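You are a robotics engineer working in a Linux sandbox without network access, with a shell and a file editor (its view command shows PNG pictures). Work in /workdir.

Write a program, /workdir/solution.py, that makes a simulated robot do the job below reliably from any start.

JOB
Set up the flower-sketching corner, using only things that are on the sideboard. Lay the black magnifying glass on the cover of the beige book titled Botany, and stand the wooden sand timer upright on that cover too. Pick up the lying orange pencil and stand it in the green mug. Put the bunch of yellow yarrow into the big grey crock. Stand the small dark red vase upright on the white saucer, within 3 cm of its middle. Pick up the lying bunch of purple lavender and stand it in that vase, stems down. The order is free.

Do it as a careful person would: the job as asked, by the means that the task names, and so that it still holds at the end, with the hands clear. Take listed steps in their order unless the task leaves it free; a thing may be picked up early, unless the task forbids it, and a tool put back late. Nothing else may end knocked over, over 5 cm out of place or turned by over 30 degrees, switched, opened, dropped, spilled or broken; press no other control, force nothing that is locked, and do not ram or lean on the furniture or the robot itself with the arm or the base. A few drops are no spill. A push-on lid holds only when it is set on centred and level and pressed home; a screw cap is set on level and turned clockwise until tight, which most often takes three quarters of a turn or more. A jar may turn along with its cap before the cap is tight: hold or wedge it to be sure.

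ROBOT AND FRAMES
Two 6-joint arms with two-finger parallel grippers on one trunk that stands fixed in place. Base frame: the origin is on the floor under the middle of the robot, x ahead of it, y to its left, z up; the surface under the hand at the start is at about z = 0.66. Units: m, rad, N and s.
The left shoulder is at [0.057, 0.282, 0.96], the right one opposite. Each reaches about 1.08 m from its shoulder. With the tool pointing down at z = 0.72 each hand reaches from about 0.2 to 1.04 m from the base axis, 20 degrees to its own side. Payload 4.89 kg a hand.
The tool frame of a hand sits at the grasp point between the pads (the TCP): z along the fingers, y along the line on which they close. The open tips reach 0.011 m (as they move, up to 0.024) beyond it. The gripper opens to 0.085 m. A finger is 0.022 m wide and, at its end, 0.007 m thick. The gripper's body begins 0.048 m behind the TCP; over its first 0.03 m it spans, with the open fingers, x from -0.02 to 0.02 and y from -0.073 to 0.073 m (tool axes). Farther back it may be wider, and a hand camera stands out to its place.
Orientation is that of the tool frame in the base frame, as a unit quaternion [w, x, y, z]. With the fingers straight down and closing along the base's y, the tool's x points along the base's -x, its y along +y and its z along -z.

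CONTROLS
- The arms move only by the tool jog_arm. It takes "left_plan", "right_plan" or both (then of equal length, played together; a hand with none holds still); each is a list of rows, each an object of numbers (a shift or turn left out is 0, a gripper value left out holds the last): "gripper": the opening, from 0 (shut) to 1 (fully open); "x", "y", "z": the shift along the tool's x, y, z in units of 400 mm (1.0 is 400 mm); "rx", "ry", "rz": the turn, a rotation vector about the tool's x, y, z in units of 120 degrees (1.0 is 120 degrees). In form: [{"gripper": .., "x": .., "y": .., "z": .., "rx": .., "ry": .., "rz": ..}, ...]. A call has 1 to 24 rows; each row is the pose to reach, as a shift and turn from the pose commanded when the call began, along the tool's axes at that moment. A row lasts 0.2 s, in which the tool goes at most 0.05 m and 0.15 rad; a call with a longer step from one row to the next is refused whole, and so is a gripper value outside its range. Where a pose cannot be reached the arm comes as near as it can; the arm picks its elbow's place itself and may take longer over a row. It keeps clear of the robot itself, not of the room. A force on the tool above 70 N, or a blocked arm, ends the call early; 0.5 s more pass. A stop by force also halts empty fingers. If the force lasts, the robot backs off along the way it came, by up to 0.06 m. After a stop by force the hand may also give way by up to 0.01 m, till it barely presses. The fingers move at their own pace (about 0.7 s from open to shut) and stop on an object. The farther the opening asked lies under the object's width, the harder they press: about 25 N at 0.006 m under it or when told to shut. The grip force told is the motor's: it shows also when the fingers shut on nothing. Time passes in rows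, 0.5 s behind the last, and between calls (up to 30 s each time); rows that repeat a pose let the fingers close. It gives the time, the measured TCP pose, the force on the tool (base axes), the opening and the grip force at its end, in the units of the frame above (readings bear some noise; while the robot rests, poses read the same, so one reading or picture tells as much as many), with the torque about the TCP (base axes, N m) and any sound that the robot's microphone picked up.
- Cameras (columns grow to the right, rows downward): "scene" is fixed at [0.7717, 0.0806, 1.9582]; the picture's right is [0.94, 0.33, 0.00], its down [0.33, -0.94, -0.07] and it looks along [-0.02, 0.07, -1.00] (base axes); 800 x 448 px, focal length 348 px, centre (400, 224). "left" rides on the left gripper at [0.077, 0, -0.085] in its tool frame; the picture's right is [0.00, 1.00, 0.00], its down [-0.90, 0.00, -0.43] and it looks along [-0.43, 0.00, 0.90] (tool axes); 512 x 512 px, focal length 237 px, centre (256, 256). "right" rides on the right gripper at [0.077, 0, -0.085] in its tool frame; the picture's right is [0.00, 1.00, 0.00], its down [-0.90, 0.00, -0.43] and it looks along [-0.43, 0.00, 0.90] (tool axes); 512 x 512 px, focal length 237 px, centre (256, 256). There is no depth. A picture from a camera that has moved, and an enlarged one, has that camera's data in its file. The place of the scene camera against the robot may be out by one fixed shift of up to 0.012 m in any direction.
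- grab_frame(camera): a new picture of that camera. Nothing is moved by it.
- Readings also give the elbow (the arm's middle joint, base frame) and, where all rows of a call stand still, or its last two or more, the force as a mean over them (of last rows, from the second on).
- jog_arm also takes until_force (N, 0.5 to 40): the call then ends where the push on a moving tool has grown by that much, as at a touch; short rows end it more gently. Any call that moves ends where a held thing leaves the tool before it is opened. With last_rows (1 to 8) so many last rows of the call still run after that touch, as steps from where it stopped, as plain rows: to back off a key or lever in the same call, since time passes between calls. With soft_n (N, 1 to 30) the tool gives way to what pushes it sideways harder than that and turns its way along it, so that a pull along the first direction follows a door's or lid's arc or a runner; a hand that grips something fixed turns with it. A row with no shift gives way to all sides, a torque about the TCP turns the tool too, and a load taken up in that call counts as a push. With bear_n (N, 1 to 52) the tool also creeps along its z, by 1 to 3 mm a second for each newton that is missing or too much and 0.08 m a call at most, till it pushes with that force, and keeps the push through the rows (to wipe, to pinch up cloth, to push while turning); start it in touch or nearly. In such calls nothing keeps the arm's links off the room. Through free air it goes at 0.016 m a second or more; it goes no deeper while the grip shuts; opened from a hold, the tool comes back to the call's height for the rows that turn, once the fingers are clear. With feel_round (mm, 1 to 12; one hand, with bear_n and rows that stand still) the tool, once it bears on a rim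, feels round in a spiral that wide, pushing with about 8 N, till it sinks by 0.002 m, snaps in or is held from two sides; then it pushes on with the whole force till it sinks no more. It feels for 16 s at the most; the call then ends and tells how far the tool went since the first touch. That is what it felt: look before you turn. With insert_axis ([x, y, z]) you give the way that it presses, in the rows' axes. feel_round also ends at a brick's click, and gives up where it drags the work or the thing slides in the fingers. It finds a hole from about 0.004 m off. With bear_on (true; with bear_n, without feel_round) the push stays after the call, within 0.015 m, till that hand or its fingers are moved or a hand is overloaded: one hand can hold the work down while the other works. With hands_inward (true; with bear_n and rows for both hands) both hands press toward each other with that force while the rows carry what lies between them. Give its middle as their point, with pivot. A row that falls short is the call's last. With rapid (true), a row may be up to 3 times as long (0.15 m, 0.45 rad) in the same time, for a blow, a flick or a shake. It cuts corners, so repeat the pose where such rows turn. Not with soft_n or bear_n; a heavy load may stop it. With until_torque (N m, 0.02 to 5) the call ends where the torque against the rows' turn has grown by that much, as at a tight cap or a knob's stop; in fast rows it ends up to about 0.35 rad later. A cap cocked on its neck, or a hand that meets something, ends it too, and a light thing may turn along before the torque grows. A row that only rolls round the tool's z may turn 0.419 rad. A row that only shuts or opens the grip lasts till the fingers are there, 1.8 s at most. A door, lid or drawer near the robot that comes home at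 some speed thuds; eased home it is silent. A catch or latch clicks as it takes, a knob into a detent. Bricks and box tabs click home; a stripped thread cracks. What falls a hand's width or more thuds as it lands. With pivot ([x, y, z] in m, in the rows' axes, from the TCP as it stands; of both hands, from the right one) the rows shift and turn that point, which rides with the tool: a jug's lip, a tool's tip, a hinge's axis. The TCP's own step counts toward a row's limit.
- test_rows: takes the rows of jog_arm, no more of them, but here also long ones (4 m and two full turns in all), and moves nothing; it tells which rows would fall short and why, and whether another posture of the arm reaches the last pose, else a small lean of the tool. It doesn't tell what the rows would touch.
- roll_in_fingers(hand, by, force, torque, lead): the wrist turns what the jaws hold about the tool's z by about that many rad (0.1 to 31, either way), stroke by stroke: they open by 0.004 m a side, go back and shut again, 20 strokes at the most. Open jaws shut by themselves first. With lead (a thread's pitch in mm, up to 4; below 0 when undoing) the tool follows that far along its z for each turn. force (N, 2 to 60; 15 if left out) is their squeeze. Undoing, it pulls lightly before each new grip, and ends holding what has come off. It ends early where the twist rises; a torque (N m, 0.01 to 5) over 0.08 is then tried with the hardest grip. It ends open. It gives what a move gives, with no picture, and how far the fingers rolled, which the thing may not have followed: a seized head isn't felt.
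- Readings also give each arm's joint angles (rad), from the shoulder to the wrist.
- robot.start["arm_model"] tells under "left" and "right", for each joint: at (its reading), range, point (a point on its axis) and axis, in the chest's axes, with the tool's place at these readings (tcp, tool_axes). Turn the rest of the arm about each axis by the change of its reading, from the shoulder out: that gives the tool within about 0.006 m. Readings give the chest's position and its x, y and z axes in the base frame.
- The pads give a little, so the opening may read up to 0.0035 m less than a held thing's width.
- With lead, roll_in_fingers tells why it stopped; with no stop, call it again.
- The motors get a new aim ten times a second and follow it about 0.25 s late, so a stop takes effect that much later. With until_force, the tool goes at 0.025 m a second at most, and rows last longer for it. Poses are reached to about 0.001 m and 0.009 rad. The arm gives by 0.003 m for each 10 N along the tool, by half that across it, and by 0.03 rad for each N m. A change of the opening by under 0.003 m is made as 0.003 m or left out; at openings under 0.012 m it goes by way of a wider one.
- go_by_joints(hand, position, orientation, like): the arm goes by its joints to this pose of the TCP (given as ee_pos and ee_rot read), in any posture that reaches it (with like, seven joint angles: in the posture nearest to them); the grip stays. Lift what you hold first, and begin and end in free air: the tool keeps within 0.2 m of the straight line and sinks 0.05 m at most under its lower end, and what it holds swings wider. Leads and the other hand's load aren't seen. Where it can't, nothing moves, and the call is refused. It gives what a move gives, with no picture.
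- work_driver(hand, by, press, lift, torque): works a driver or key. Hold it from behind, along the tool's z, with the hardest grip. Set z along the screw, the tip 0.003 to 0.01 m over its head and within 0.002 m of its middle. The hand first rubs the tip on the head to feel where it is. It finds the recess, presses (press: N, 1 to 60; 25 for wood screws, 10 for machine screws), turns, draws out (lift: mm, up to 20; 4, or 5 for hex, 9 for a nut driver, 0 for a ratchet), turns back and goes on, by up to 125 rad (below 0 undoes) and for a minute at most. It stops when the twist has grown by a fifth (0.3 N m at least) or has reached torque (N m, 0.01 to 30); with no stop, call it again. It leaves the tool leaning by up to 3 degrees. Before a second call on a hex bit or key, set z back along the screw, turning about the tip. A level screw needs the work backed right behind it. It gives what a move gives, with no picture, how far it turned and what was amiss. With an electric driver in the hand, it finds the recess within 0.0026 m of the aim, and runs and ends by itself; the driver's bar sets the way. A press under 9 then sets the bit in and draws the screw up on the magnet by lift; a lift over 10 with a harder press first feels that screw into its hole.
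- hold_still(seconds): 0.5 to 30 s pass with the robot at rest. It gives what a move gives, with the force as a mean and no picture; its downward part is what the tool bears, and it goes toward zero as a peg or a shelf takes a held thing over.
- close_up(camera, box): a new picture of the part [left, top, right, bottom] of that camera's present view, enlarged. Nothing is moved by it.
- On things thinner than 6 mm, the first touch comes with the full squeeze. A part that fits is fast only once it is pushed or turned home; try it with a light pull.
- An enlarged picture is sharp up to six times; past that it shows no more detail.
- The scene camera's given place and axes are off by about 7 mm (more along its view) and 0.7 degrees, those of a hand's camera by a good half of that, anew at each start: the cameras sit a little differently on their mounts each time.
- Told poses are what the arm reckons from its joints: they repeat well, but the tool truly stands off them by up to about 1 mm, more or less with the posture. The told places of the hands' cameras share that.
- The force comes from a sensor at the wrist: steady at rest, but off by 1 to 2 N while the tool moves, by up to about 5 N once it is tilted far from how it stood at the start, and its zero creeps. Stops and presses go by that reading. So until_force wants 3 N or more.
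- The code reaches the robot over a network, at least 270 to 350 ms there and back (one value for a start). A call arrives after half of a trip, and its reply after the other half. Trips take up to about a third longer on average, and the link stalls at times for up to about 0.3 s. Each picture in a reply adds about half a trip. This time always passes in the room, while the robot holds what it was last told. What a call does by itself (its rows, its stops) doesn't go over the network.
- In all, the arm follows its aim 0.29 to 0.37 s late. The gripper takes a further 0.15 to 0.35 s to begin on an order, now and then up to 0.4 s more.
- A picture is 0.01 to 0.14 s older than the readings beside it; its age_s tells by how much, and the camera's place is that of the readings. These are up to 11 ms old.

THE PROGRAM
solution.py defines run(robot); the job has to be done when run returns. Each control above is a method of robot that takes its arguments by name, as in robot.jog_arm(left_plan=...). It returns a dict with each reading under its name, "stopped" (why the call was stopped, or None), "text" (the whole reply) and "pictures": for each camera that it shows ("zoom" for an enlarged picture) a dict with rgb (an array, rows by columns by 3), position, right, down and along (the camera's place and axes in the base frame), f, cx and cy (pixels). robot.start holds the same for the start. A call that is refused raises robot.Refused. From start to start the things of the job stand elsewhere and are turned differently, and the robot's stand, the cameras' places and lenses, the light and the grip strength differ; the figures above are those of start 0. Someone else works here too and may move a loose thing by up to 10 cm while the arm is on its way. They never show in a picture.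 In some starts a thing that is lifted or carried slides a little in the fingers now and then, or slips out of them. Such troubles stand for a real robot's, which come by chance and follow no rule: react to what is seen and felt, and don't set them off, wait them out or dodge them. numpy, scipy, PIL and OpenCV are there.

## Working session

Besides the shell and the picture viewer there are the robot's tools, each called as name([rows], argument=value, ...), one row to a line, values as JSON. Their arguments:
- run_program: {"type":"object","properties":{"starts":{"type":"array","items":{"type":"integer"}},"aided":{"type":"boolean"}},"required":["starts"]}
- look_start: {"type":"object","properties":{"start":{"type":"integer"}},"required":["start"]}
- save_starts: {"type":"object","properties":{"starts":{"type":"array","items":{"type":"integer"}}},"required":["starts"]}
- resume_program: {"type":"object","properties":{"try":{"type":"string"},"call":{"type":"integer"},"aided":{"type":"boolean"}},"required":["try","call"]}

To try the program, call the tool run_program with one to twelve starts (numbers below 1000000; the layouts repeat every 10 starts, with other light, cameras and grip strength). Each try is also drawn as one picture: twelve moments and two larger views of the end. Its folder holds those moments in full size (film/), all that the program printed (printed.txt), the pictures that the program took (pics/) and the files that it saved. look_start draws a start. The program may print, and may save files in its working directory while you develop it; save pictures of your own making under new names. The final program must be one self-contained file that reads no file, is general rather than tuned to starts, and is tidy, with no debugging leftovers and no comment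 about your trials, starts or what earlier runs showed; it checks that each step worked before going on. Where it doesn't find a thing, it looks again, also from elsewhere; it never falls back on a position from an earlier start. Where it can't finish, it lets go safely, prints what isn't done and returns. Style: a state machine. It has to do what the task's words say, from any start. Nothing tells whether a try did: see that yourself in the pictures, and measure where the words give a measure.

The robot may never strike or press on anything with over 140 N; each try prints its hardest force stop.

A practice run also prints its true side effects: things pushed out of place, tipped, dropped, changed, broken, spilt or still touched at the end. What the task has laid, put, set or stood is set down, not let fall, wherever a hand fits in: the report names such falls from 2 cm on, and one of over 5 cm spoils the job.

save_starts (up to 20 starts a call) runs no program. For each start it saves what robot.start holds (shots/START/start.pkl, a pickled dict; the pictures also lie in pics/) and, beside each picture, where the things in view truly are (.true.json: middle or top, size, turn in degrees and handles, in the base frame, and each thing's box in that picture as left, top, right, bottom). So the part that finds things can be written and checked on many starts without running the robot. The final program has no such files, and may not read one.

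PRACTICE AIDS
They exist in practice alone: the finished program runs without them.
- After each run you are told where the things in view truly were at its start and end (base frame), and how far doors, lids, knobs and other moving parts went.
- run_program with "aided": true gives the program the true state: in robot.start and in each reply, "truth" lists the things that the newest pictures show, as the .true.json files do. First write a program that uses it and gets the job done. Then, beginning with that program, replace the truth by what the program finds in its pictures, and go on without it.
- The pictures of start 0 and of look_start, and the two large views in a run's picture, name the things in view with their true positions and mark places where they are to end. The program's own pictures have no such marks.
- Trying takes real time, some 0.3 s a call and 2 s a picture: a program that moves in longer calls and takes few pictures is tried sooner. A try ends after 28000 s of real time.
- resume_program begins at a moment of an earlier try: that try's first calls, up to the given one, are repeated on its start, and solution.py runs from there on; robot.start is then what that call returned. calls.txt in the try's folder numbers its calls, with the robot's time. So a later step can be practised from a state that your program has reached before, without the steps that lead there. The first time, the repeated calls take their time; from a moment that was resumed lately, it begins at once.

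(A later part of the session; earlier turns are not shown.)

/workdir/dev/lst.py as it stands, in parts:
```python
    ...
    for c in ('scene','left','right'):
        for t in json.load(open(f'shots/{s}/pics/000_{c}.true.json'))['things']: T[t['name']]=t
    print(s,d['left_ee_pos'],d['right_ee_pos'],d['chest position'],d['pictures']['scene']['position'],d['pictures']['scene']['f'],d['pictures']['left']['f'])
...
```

View /workdir/dev/m0.png

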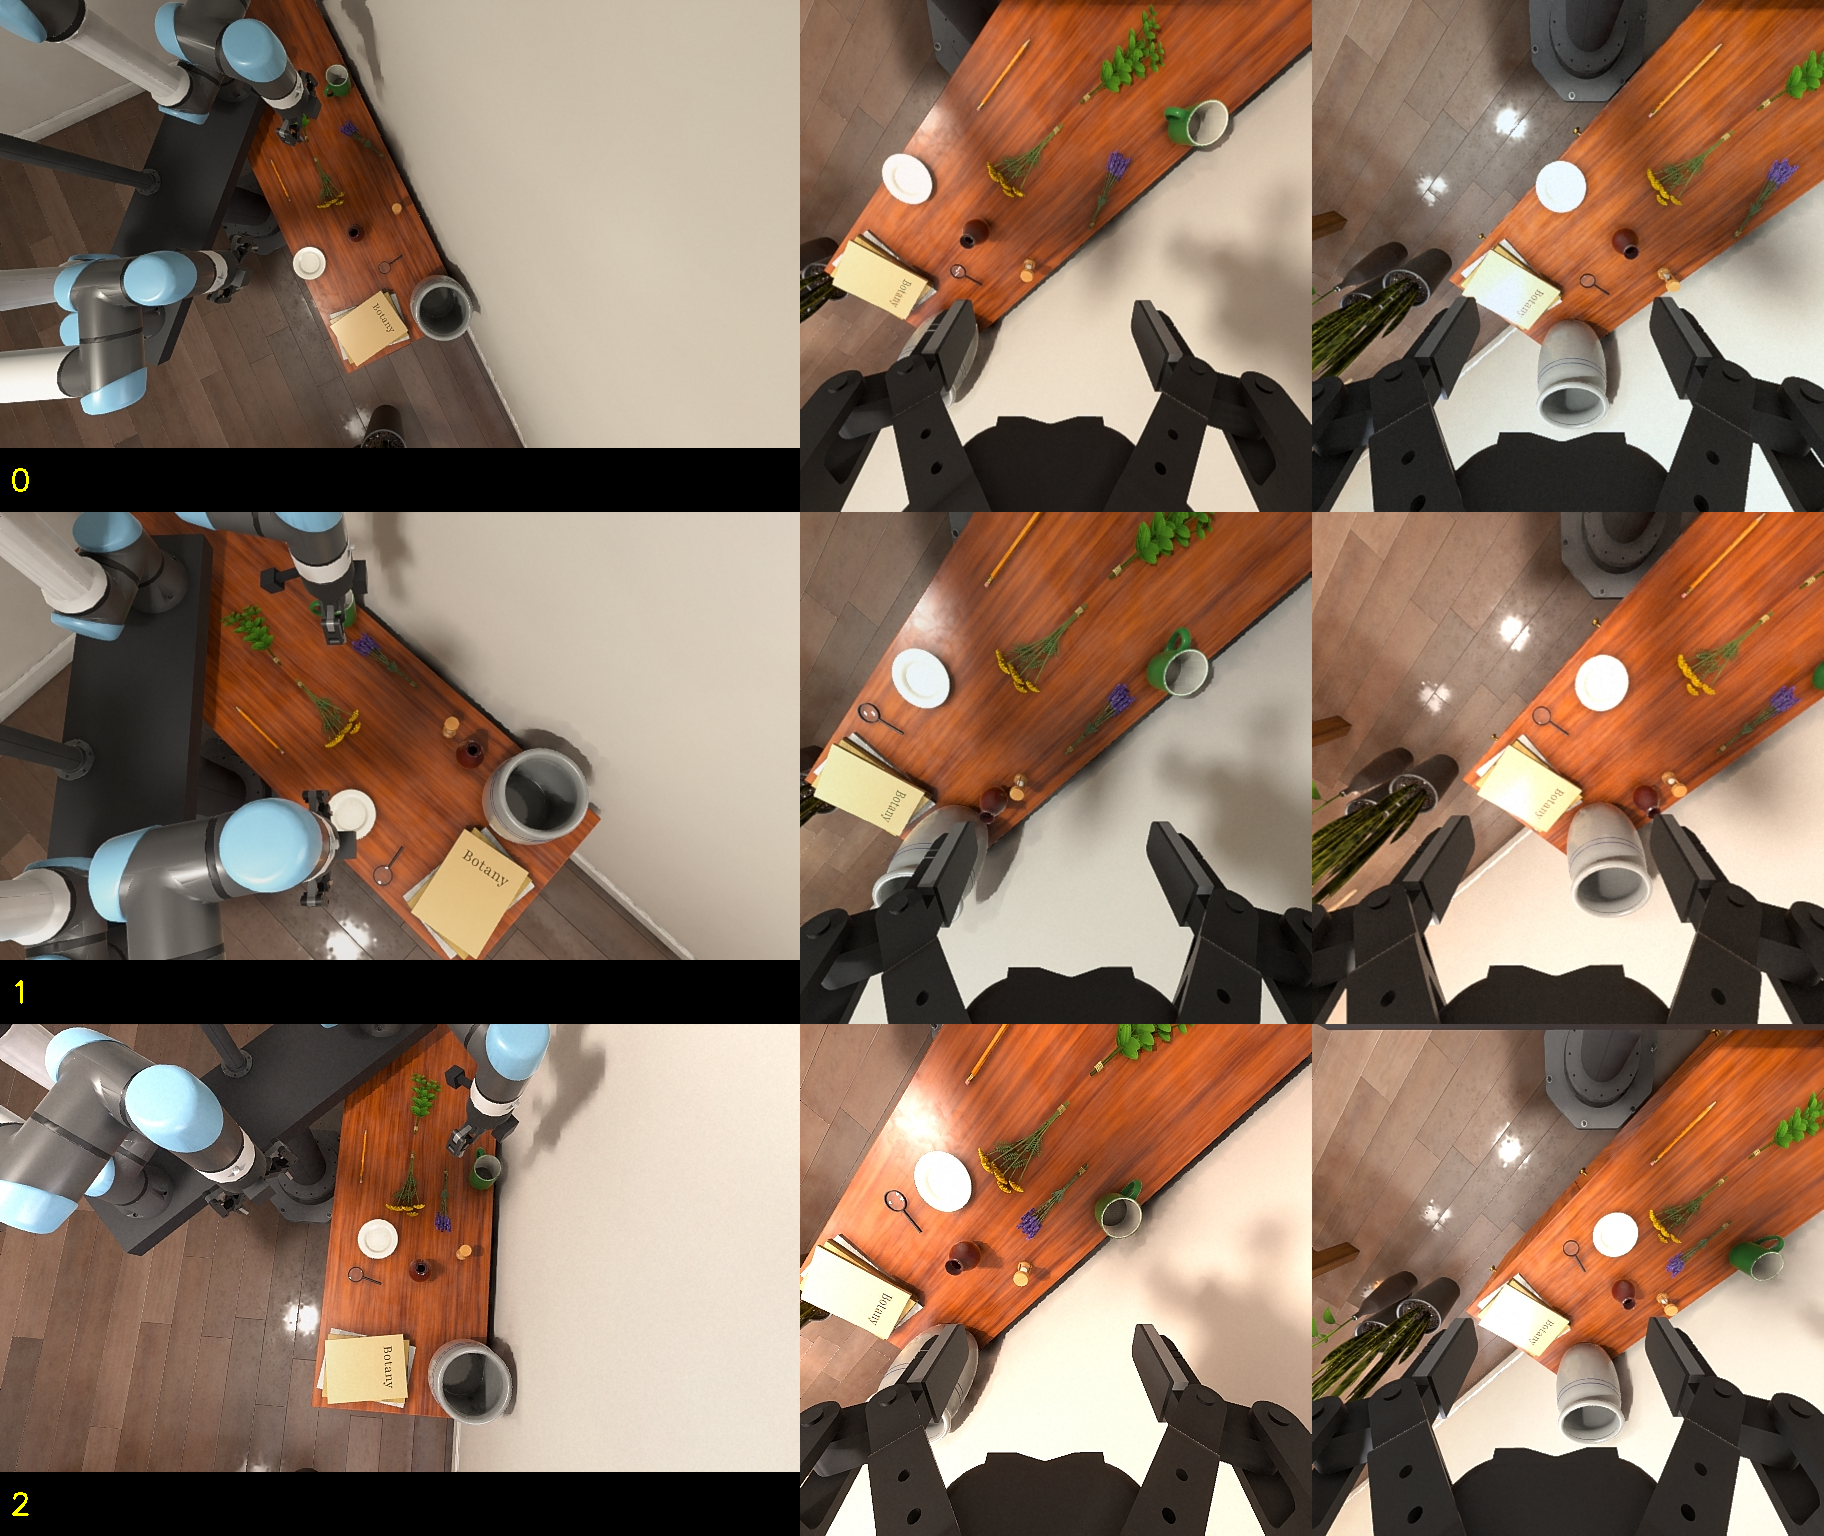

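View /workdir/dev/m3.png

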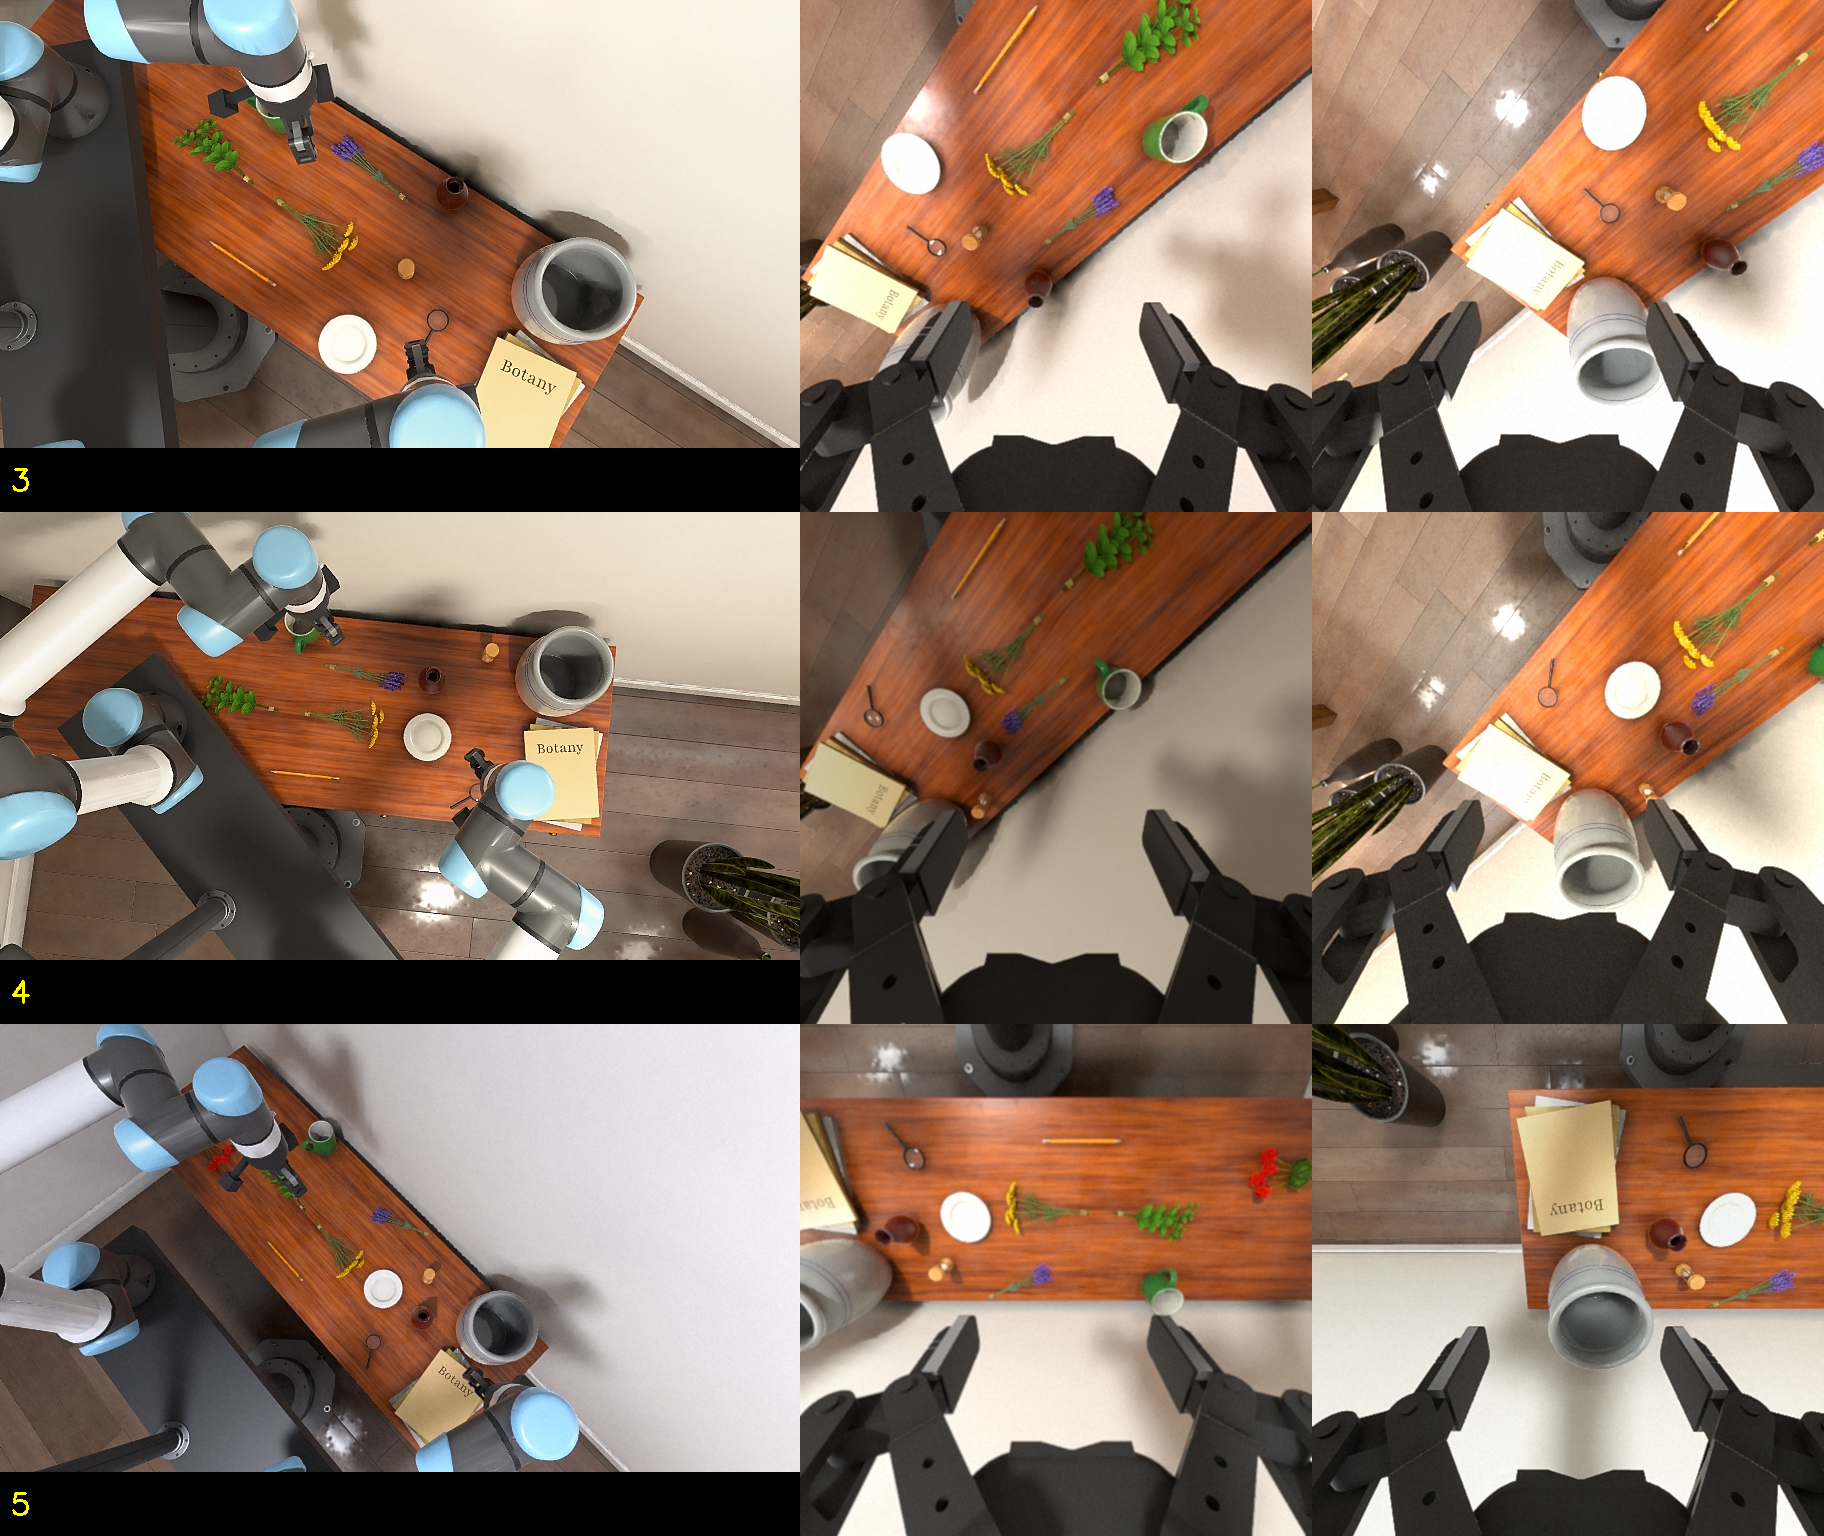

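View /workdir/dev/m6.png

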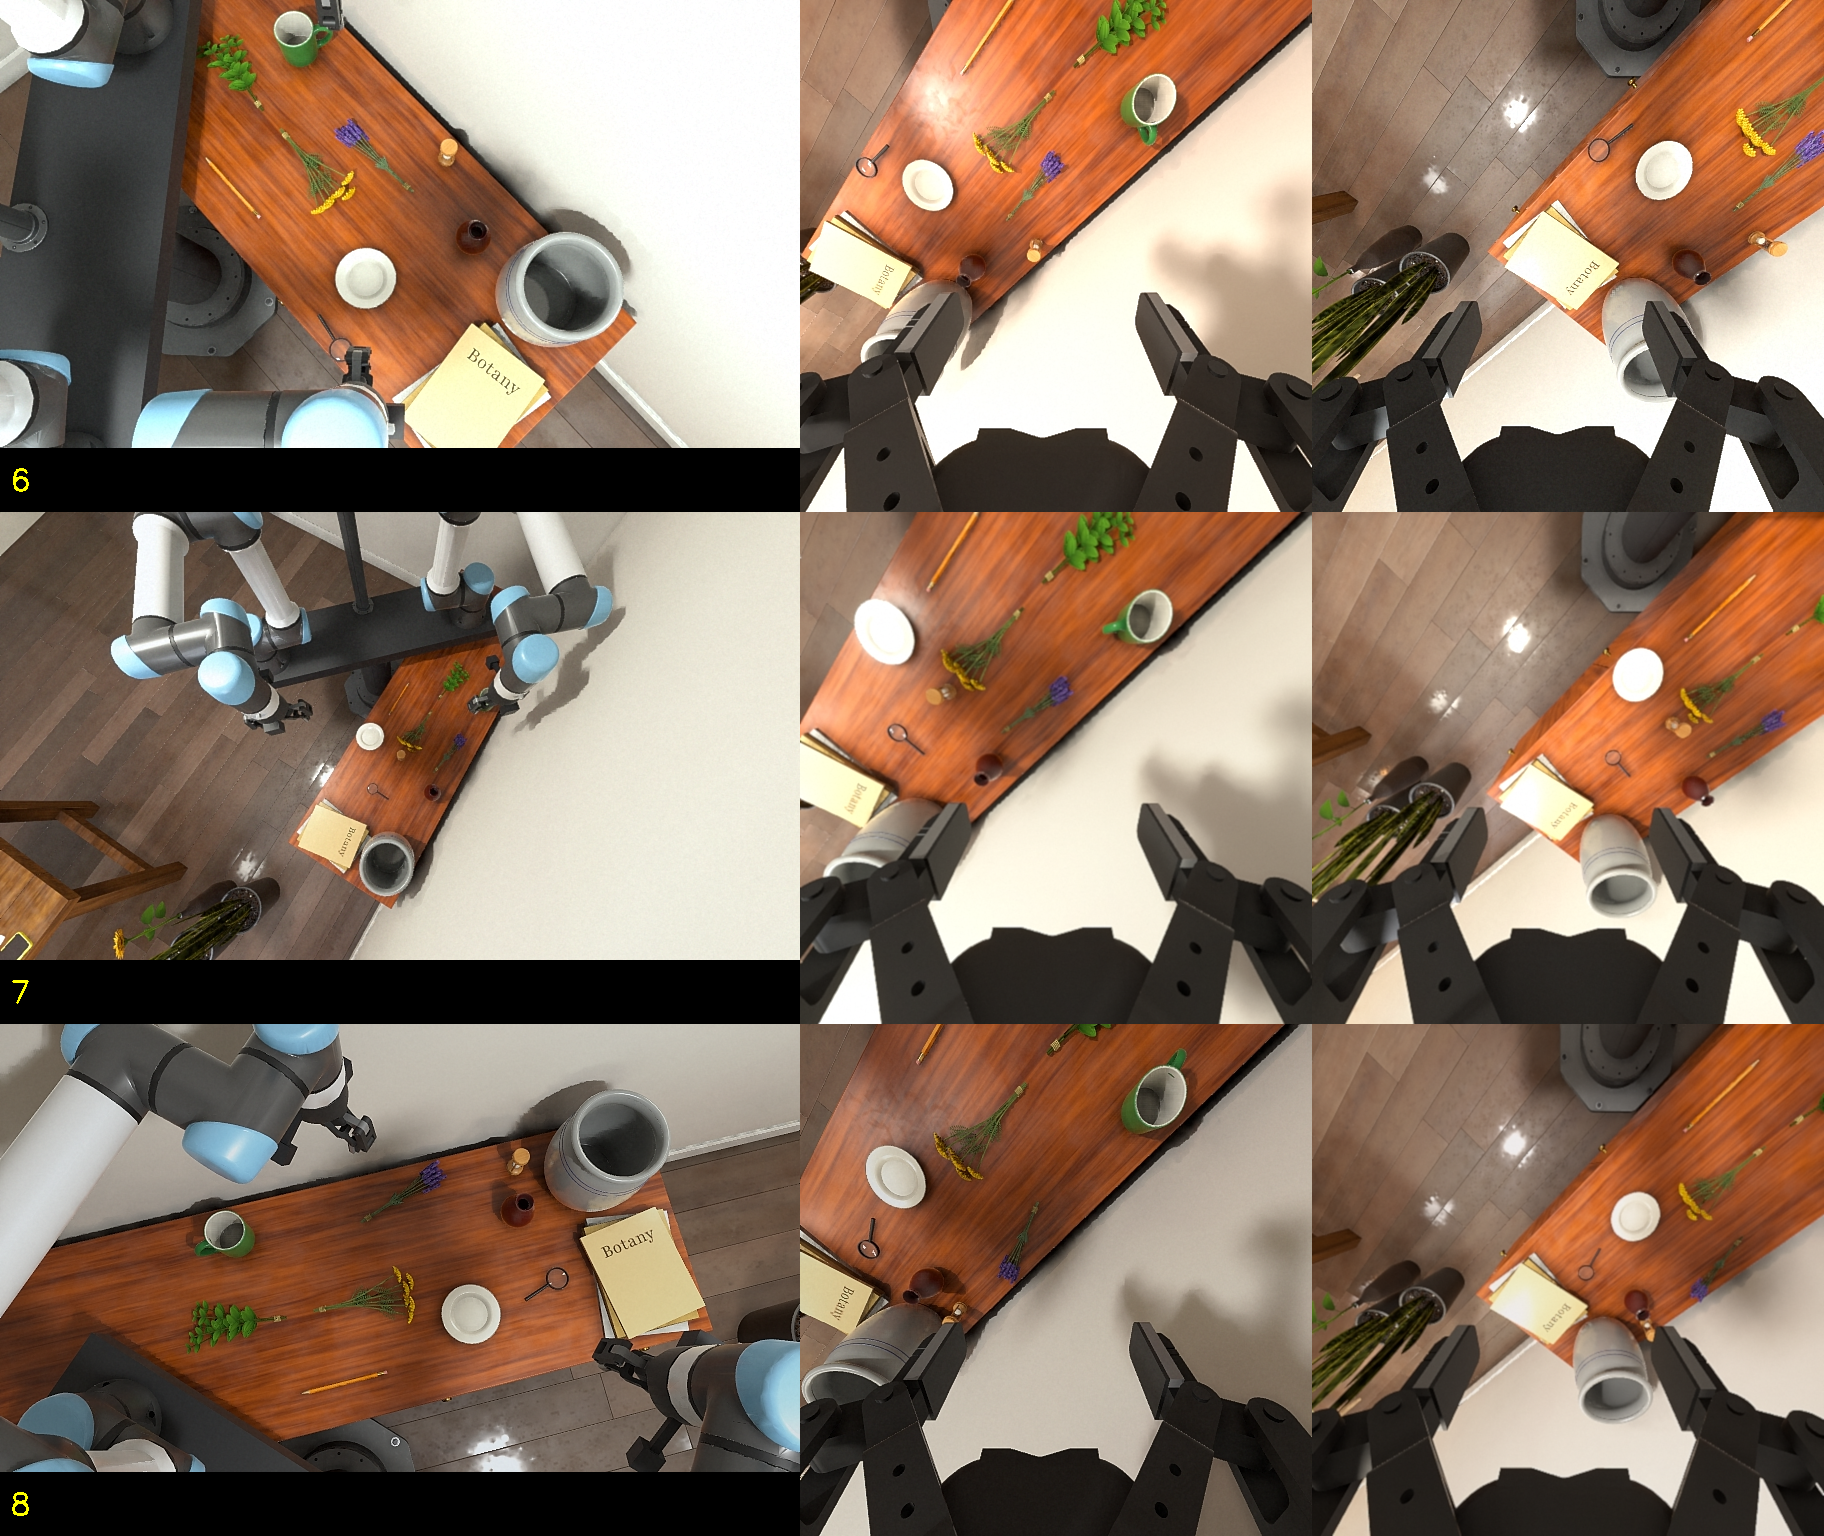

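```bash
cd /workdir; cat > dev/kin.py <<'E'
import pickle,numpy as np
np.set_printoptions(precision=4,suppress=True,linewidth=150)
from scipy.spatial.transform import Rotation as Ro
for s in (0,5):
  d=pickle.load(open(f'shots/{s}/start.pkl','rb'))
  for side in ('left','right'):
    m=d['arm_model'][side]
    P=np.array(m['point']);A=np.array(m['axis']);q=np.array(m['at'])
    tcp=np.array(m['tcp']);R=np.array(m['tool_axes']).T
    # bring to zero
    for i in range(7):
        if not A[i].any(): continue
        r=Ro.from_rotvec(-A[i]/np.linalg.norm(A[i])*q[i]).as_matrix()
        for j in range(i+1,7):
            P[j]=P[i]+r@(P[j]-P[i]);A[j]=r@A[j]
        tcp=P[i]+r@(tcp-P[i]);R=r@R
    print(side);print(np.hstack([P,A]));print(tcp);print(R)
for s in range(10):
  d=pickle.load(open(f'shots/{s}/start.pkl','rb'))
  for side in ('left','right'):
    p=d['pictures'][side];R=Ro.from_quat(d[side+'_ee_rot'],scalar_first=True).as_matrix()
    print(s,side,R.T@(p['position']-d[side+'_ee_pos']),R.T@p['along'],R.T@p['right'])
E
python3 dev/kin.py
```

```text
left
[[ 0.06    0.42    0.      0.      0.     -1.    ]
 [ 0.06    0.282   0.     -0.      1.      0.    ]
 [ 0.06    0.282   0.      0.      0.      0.    ]
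 [ 0.0601  0.413   0.425  -0.      1.      0.    ]
 [ 0.0601  0.413   0.817   0.     -1.      0.    ]
 [ 0.0602  0.286   0.817   1.      0.      0.    ]
 [ 0.1601  0.1861  0.817  -0.      1.     -0.    ]]
[0.1601 0.044  0.817 ]
[[-1.      0.0001  0.    ]
 [-0.     -0.     -1.    ]
 [-0.0001 -1.      0.    ]]
right
[[ 0.06   -0.42    0.      0.      0.      1.    ]
 [ 0.06   -0.282   0.     -0.      1.      0.    ]
 [ 0.06   -0.282   0.      0.      0.      0.    ]
 [ 0.0601 -0.413   0.425  -0.      1.      0.    ]
 [ 0.06   -0.413   0.8169  0.     -1.     -0.    ]
 [ 0.06   -0.286   0.8169 -1.     -0.      0.    ]
 [ 0.16   -0.186   0.8169 -0.      1.      0.    ]]
[ 0.16   -0.0439  0.8169]
[[-1.  0. -0.]
 [-0. -0.  1.]
 [ 0.  1.  0.]]
left
[[ 0.06    0.42    0.      0.      0.     -1.    ]
 [ 0.0601  0.282   0.     -0.      1.      0.    ]
 [ 0.0601  0.282   0.      0.      0.      0.    ]
 [ 0.06    0.413   0.425  -0.      1.     -0.    ]
 [ 0.06    0.413   0.817   0.     -1.      0.    ]
 [ 0.06    0.286   0.817   1.      0.      0.0002]
 [ 0.16    0.186   0.8171  0.      1.      0.    ]]
[0.16  0.044 0.817]
[[-1.      0.0001 -0.    ]
 [ 0.      0.     -1.    ]
 [-0.0001 -1.     -0.    ]]
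right
[[ 0.06   -0.42    0.      0.      0.      1.    ]
 [ 0.06   -0.282   0.     -0.0001  1.      0.    ]
 [ 0.06   -0.282   0.      0.      0.      0.    ]
 [ 0.06   -0.413   0.4249 -0.0001  1.     -0.    ]
 [ 0.06   -0.4131  0.8169  0.0001 -1.     -0.    ]
 [ 0.06   -0.286   0.8169 -1.     -0.0001  0.0001]
 [ 0.16   -0.186   0.8169 -0.0001  1.      0.    ]]
[ 0.1601 -0.0439  0.8168]
[[-1.      0.     -0.0001]
 [-0.0001 -0.      1.    ]
 [ 0.      1.      0.    ]]
0 left [ 0.0775 -0.0002 -0.0845] [-0.4305 -0.0025  0.9025] [-0.0021  1.      0.0018]
0 right [ 0.0766 -0.0006 -0.0845] [-0.4307 -0.0023  0.9025] [-0.0024  1.      0.0015]
1 left [ 0.0767 -0.001  -0.0845] [-0.4304 -0.0004  0.9027] [-0.0012  1.     -0.0002]
1 right [ 0.0764 -0.0003 -0.0844] [-0.4299  0.0005  0.903 ] [-0.0006  1.     -0.0009]
2 left [ 0.0765 -0.0005 -0.0846] [-0.431   0.0002  0.9023] [0.0011 1.     0.0005]
2 right [ 0.0764  0.0005 -0.0842] [-0.431  -0.001   0.9023] [0.0009 1.     0.0016]
3 left [ 0.0773  0.0004 -0.0845] [-0.4309 -0.0002  0.9024] [-0.      1.      0.0001]
3 right [ 0.0776  0.0001 -0.0841] [-0.4304 -0.001   0.9025] [-0.0006  1.      0.0008]
4 left [ 0.0774 -0.0005 -0.0842] [-0.4305 -0.0014  0.9026] [-0.0007  1.      0.0011]
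4 right [ 0.0763 -0.0008 -0.0843] [-0.4308  0.0005  0.9024] [ 0.0007  1.     -0.0002]
5 left [ 0.0766 -0.0008 -0.0844] [-0.4301 -0.0014  0.9027] [0.0012 1.     0.0021]
5 right [ 0.0763  0.0001 -0.0845] [-0.4294 -0.0014  0.9032] [0.0013 1.     0.0022]
6 left [ 0.0761  0.0006 -0.0848] [-0.4306 -0.002   0.9026] [-0.0017  1.      0.0015]
6 right [ 0.0773  0.0006 -0.0844] [-0.4321 -0.0019  0.9018] [-0.0014  1.      0.0014]
7 left [ 0.0769 -0.0006 -0.0845] [-0.4316  0.      0.9021] [-0.0009  1.     -0.0005]
7 right [ 0.0762 -0.0004 -0.0844] [-0.4307 -0.0001  0.9025] [-0.0003  1.      0.    ]
8 left [ 0.0777 -0.0001 -0.0847] [-0.4314  0.0017  0.9022] [-0.0012  1.     -0.0024]
8 right [ 0.077  -0.0004 -0.0842] [-0.4309  0.0004  0.9024] [-0.0019  1.     -0.0013]
9 left [ 0.0773 -0.0007 -0.0843] [-0.4302  0.0019  0.9028] [ 0.0011  1.     -0.0017]
9 right [ 0.0761 -0.0002 -0.0841] [-0.4296  0.0009  0.9031] [ 0.0001  1.     -0.001 ]
```

```bash
cd /workdir; cat > dev/ortho.py <<'E'
import pickle,numpy as np,cv2,json
def ortho(p,o,ang,z=0.66,u=(-0.2,1.6),v=(-0.1,0.7),res=0.002):
    U,V=np.meshgrid(np.arange(u[1],u[0],-res),np.arange(v[1],v[0],-res))
    ev=np.array([np.cos(ang),np.sin(ang)]);eu=np.array([-ev[1],ev[0]])
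    P=np.dstack([o[0]+U*eu[0]+V*ev[0],o[1]+U*eu[1]+V*ev[1],np.full(U.shape,z)])-p['position']
    d=P@p['along'];x=p['cx']+p['f']*(P@p['right'])/d-.5;y=p['cy']+p['f']*(P@p['down'])/d-.5
    return cv2.remap(p['rgb'],x.astype('f'),y.astype('f'),cv2.INTER_LINEAR)
rows=[]
for s in (4,5,14):
    d=pickle.load(open(f'shots/{s}/start.pkl','rb'))
    T={t['name']:t for c in ('scene','left','right') for t in json.load(open(f'shots/{s}/pics/000_{c}.true.json'))['things']}
    ang=np.radians(T['pencil']['yaw']);o=np.array(T['pencil']['centre'][:2])
    r=[]
    for c in ('scene','left'):
        im=ortho(d['pictures'][c],o,ang,u=(-0.8,1.1),v=(-0.25,0.55))
        for k in np.arange(-0.8,1.11,.1): x=int((1.1-k)/.002);cv2.line(im,(x,0),(x,8),(255,255,0));cv2.putText(im,f'{k:.1f}',(x-8,20),0,.35,(0,0,255))
        for k in np.arange(-0.2,.51,.1): y=int((.55-k)/.002);cv2.line(im,(0,y),(8,y),(255,255,0));cv2.putText(im,f'{k:.1f}',(10,y+3),0,.35,(0,0,255))
        r.append(im)
    rows.append(np.hstack(r))
cv2.imwrite('dev/o.png',np.vstack(rows)[...,::-1])
for s in range(10):
    T={t['name']:t for c in ('scene','left','right') for ss in (s,s+10) for t in json.load(open(f'shots/{ss}/pics/000_{c}.true.json'))['things']}
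    ang=np.radians(T['pencil']['yaw']);o=np.array(T['pencil']['centre'][:2]);ev=np.array([np.cos(ang),np.sin(ang)]);eu=np.array([-ev[1],ev[0]])
    print(s,'robot',np.round([-o@eu,-o@ev],2),end=' ')
    for n,t in sorted(T.items()):
        if n in('pencil','red vase'):continue
        c=np.array(t.get('centre',t.get('top'))[:2])-o;print(n[:4],f'{c@eu:.2f},{c@ev:.2f}',end=' | ')
    print()
E
python3 dev/ortho.py
```

```text
0 robot [ 0.08 -0.31] bota -0.63,0.07 | glaz -0.31,0.17 | lave -0.01,0.35 | magn -0.46,0.24 | mug 0.22,0.36 | sand -0.29,0.34 | sauc -0.33,-0.03 | ston -0.65,0.33 | yarr -0.08,0.15 | 
1 robot [ 0.13 -0.26] bota -0.63,0.07 | glaz -0.43,0.30 | lave -0.11,0.35 | magn -0.46,-0.01 | sand -0.35,0.32 | sauc -0.31,0.01 | ston -0.59,0.30 | yarr -0.08,0.15 | 
2 robot [ 0.13 -0.31] bota -0.63,0.07 | glaz -0.35,0.20 | lave -0.12,0.26 | magn -0.38,0.04 | mug -0.04,0.37 | sand -0.29,0.32 | sauc -0.26,0.07 | ston -0.62,0.33 | yarr -0.08,0.15 | 
3 robot [ 0.18 -0.26] bota -0.63,0.07 | glaz -0.30,0.36 | lave -0.12,0.32 | magn -0.42,0.10 | mug 0.12,0.32 | sand -0.30,0.18 | sauc -0.28,-0.01 | ston -0.59,0.30 | yarr -0.08,0.15 | 
4 robot [ 0.08 -0.26] bota -0.63,0.07 | glaz -0.29,0.27 | lave -0.12,0.27 | magn -0.42,-0.01 | mug 0.04,0.37 | sand -0.43,0.35 | sauc -0.30,0.13 | ston -0.59,0.30 | yarr -0.08,0.15 | 
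5 robot [-0.22 -0.41] bota -0.63,0.07 | glaz -0.43,0.19 | lave -0.17,0.35 | magn -0.40,0.01 | sand -0.35,0.29 | sauc -0.28,0.16 | ston -0.59,0.30 | tea  -0.63,0.07 | yarr -0.08,0.15 | 
6 robot [ 0.08 -0.26] bota -0.63,0.07 | glaz -0.41,0.28 | lave -0.16,0.26 | magn -0.37,-0.05 | mug 0.13,0.30 | sand -0.26,0.36 | sauc -0.33,0.07 | ston -0.59,0.30 | yarr -0.08,0.15 | 
7 robot [ 0.18 -0.26] bota -0.63,0.07 | glaz -0.29,0.33 | lave -0.11,0.31 | magn -0.40,0.14 | mug 0.17,0.34 | sand -0.22,0.14 | sauc -0.21,-0.02 | ston -0.59,0.30 | yarr -0.08,0.15 | 
8 robot [ 0.13 -0.31] bota -0.63,0.07 | glaz -0.42,0.25 | lave -0.21,0.35 | magn -0.45,0.09 | mug 0.15,0.34 | sand -0.45,0.35 | sauc -0.28,0.07 | ston -0.59,0.30 | yarr -0.08,0.15 | 
9 robot [ 0.13 -0.26] bota -0.63,0.07 | glaz -0.42,0.28 | lave -0.13,0.35 | magn -0.25,-0.03 | mug 0.17,0.33 | sand -0.32,0.29 | sauc -0.31,0.08 | ston -0.59,0.30 | yarr -0.08,0.15 | 
```

View /workdir/dev/o.png

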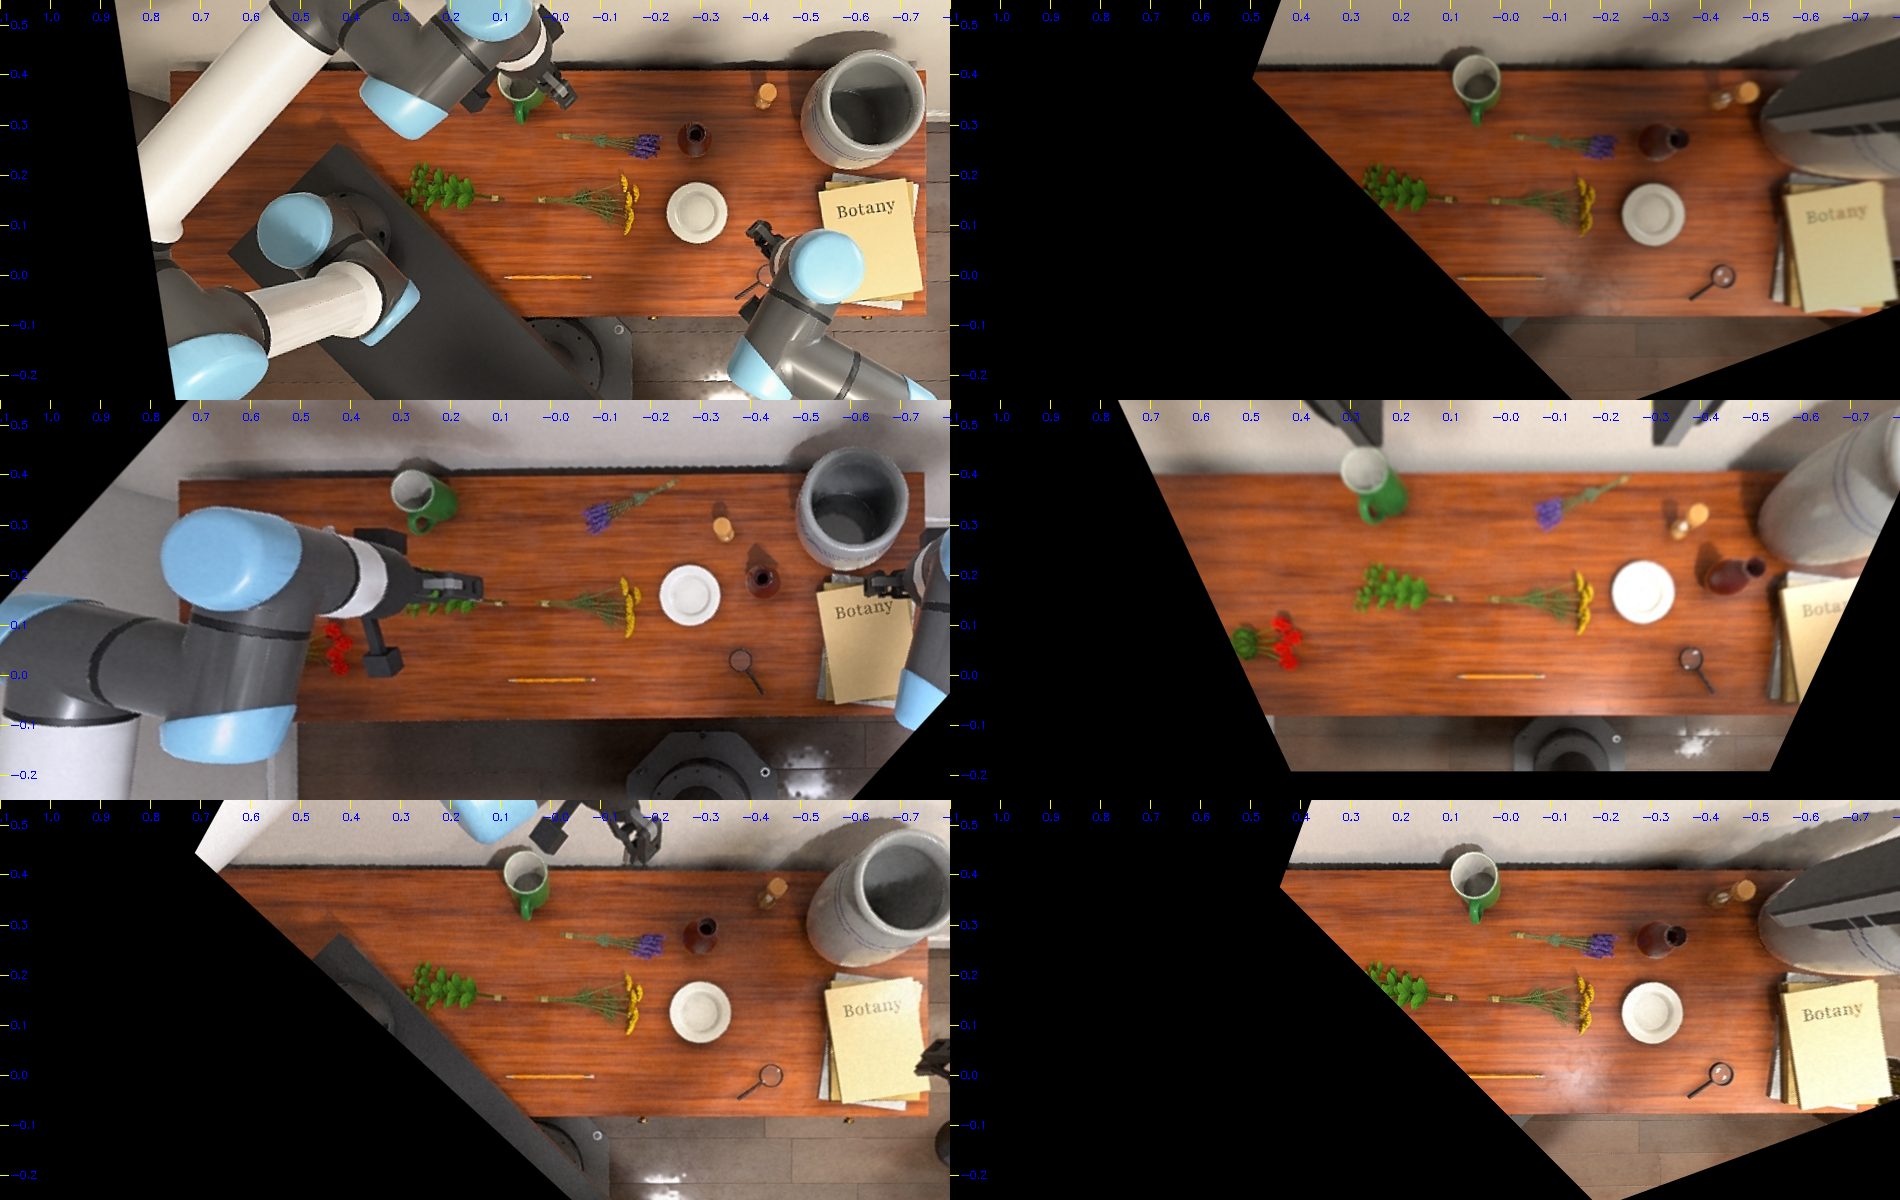

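```bash
cd /workdir; mkdir -p src; cat > dev/base0.py <<'E'
import numpy as np, pickle, time
from scipy.spatial.transform import Rotation as Rot
np.set_printoptions(precision=4,suppress=True,linewidth=160)
def unit(v): v=np.asarray(v,float); return v/np.linalg.norm(v)
def frame(z,xhint):
    z=unit(z); x=unit(np.asarray(xhint,float)-z*np.dot(xhint,z)); return np.column_stack([x,np.cross(z,x),z])
class H:
    def __init__(s,robot): s.r=robot; s.last=robot.start; s.log=[]
    def pose(s,a): return np.array(s.last[a+'_ee_pos']),Rot.from_quat(s.last[a+'_ee_rot'],scalar_first=True).as_matrix()
    def move(s,a,p=None,R=None,g=None,step=0.04,**kw):
        for it in range(3):
            p0,R0=s.pose(a)
            p=p0 if p is None else np.array(p,float); R=R0 if R is None else R
            d=R0.T@(p-p0); w=Rot.from_matrix(R0.T@R).as_rotvec()
            n=int(max(1,np.ceil(np.linalg.norm(d)/step),np.ceil(np.linalg.norm(w)/0.13)))
            rows=[]
            for i in range(1,min(n,24)+1):
                r=dict(zip('xyz',map(float,d*i/n/.4))); r.update(zip(('rx','ry','rz'),map(float,w*i/n/np.radians(120))))
                if g is not None: r['gripper']=g
                rows.append(r)
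            t=time.time(); s.last=s.r.jog_arm(**{a+'_plan':rows},**kw)
            if n<=24 or s.last['stopped']: break
        p1,R1=s.pose(a)
        print('move',a,'err',p1-p,round(Rot.from_matrix(R1.T@R).magnitude(),4),'stop',s.last['stopped'],'t',s.last['time_s'],'F',s.last[a+'_ft_force'],'open',s.last[a+'_opening'],s.last[a+'_grasp_force'],'q',s.last[a+'_joint angles'],list(s.last.get('pictures',{})),round(time.time()-t,1))
        return s.last
    def grip(s,a,g):
        s.last=s.r.jog_arm(**{a+'_plan':[{'gripper':g}]}); print('grip',s.last[a+'_opening'],s.last[a+'_grasp_force'],s.last['stopped'],s.last['time_s']); return s.last
    def zoom(s,cam,P,half,tag):
        pic=s.r.grab_frame(camera=cam)['pictures'][cam]
        v=np.array(P)-pic['position']; d=v@pic['along']; x=pic['cx']+pic['f']*(v@pic['right'])/d; y=pic['cy']+pic['f']*(v@pic['down'])/d
        h=half*pic['f']/d; Hh,W=pic['rgb'].shape[:2]
        box=[int(max(0,x-h)),int(max(0,y-h)),int(min(W,x+h)),int(min(Hh,y+h))]
        t=time.time(); r=s.r.close_up(camera=cam,box=box); z=r['pictures']['zoom']
        print(tag,box,z['rgb'].shape,z['f'],z['cx'],z['cy'],list(r),round(time.time()-t,1))
        s.log.append((tag,pic,z)); pickle.dump(s.log,open('log.pkl','wb'))
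def things(r): 
    t=r['truth']; t=t['things'] if isinstance(t,dict) else t
    return {x['name']:x for x in t}
E
cat dev/base0.py > solution.py; cat >> solution.py <<'E'
def run(robot):
    h=H(robot); print(robot.start['truth']); T=things(robot.start)
    ev=unit([1,1,0]); eu=unit([-1,1,0]); Z=np.array([0,0,1.])
    def look(a,P,dirn,dist,up,half,tag):
        al=unit(dirn); dn=-unit(np.array(up)-al*np.dot(up,al)); rt=np.cross(dn,al)
        Rc=np.column_stack([rt,dn,al]); Rtc=np.column_stack([[0,1,0],[-.9026,0,-.4305],[-.4305,0,.9026]])
        R=Rc@Rtc.T; R=Rot.from_matrix(R).as_matrix(); p=np.array(P)-al*dist-R@np.array([.077,0,-.085])
        h.move(a,p,R); h.zoom(a,P,half,tag)
    r=h.move('left',[.35,.45,1.2]); print(r['text']); print(list(r))
    C=lambda n: np.array(T[n]['centre'])
    for n,hf in (('yarrow bunch',.12),('lavender bunch',.12),('magnifying glass',.07),('pencil',.1),('glazed vase',.08),('stoneware crock',.14)): h.zoom('scene',C(n),hf,'scene '+n)
    for n,hf,dist in (('glazed vase',.075,.36),('sand timer',.06,.4),('saucer',.075,.33),('yarrow bunch',.12,.36),('lavender bunch',.12,.4),('magnifying glass',.07,.36),('stoneware crock',.17,.45)):
        look('right',C(n),unit([.5,.6,0])*.7-Z*.72 if n!='stoneware crock' else unit([1,.3,0])*.7-Z*.72,dist,Z,hf,n)
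    h.move('right',[.5,-.3,1.15],frame(-Z,[-1,0,0]))
    look('left',[.604,.356,.71],unit([1,.3,0])*.4-Z*.9,.42,Z,.09,'mug')
E
```

```text
(no output)
```

```bash
cd /workdir; cat > dev/beam.py <<'E'
import pickle,numpy as np,cv2,json
rows=[]
for s in (7,4,0,18):
    p=pickle.load(open(f'shots/{s}/start.pkl','rb'))['pictures']['scene']
    Y,X=np.meshgrid(np.arange(.7,-.7,-.002),np.arange(.35,-.35,-.002))
    P=np.dstack([X,Y,np.full(X.shape,.797)])-p['position']
    d=P@p['along'];x=p['cx']+p['f']*(P@p['right'])/d-.5;y=p['cy']+p['f']*(P@p['down'])/d-.5
    im=cv2.remap(p['rgb'],x.astype('f'),y.astype('f'),cv2.INTER_LINEAR);im=(255*(im/255.)**.6).astype('u1')
    for k in np.arange(-0.6,.61,.1): x=int((.7-k)/.002);cv2.line(im,(x,0),(x,8),(255,255,0));cv2.putText(im,f'{k:.1f}',(x-8,20),0,.35,(0,0,255))
    for k in np.arange(-0.3,.31,.1): y=int((.35-k)/.002);cv2.line(im,(0,y),(8,y),(255,255,0));cv2.putText(im,f'{k:.1f}',(10,y+3),0,.35,(0,0,255))
    rows.append(im[:350,:700])
cv2.imwrite('dev/o.png',np.vstack([np.hstack(rows[:2]),np.hstack(rows[2:])])[...,::-1])
E
python3 dev/beam.py
```

```text
(no output)
```

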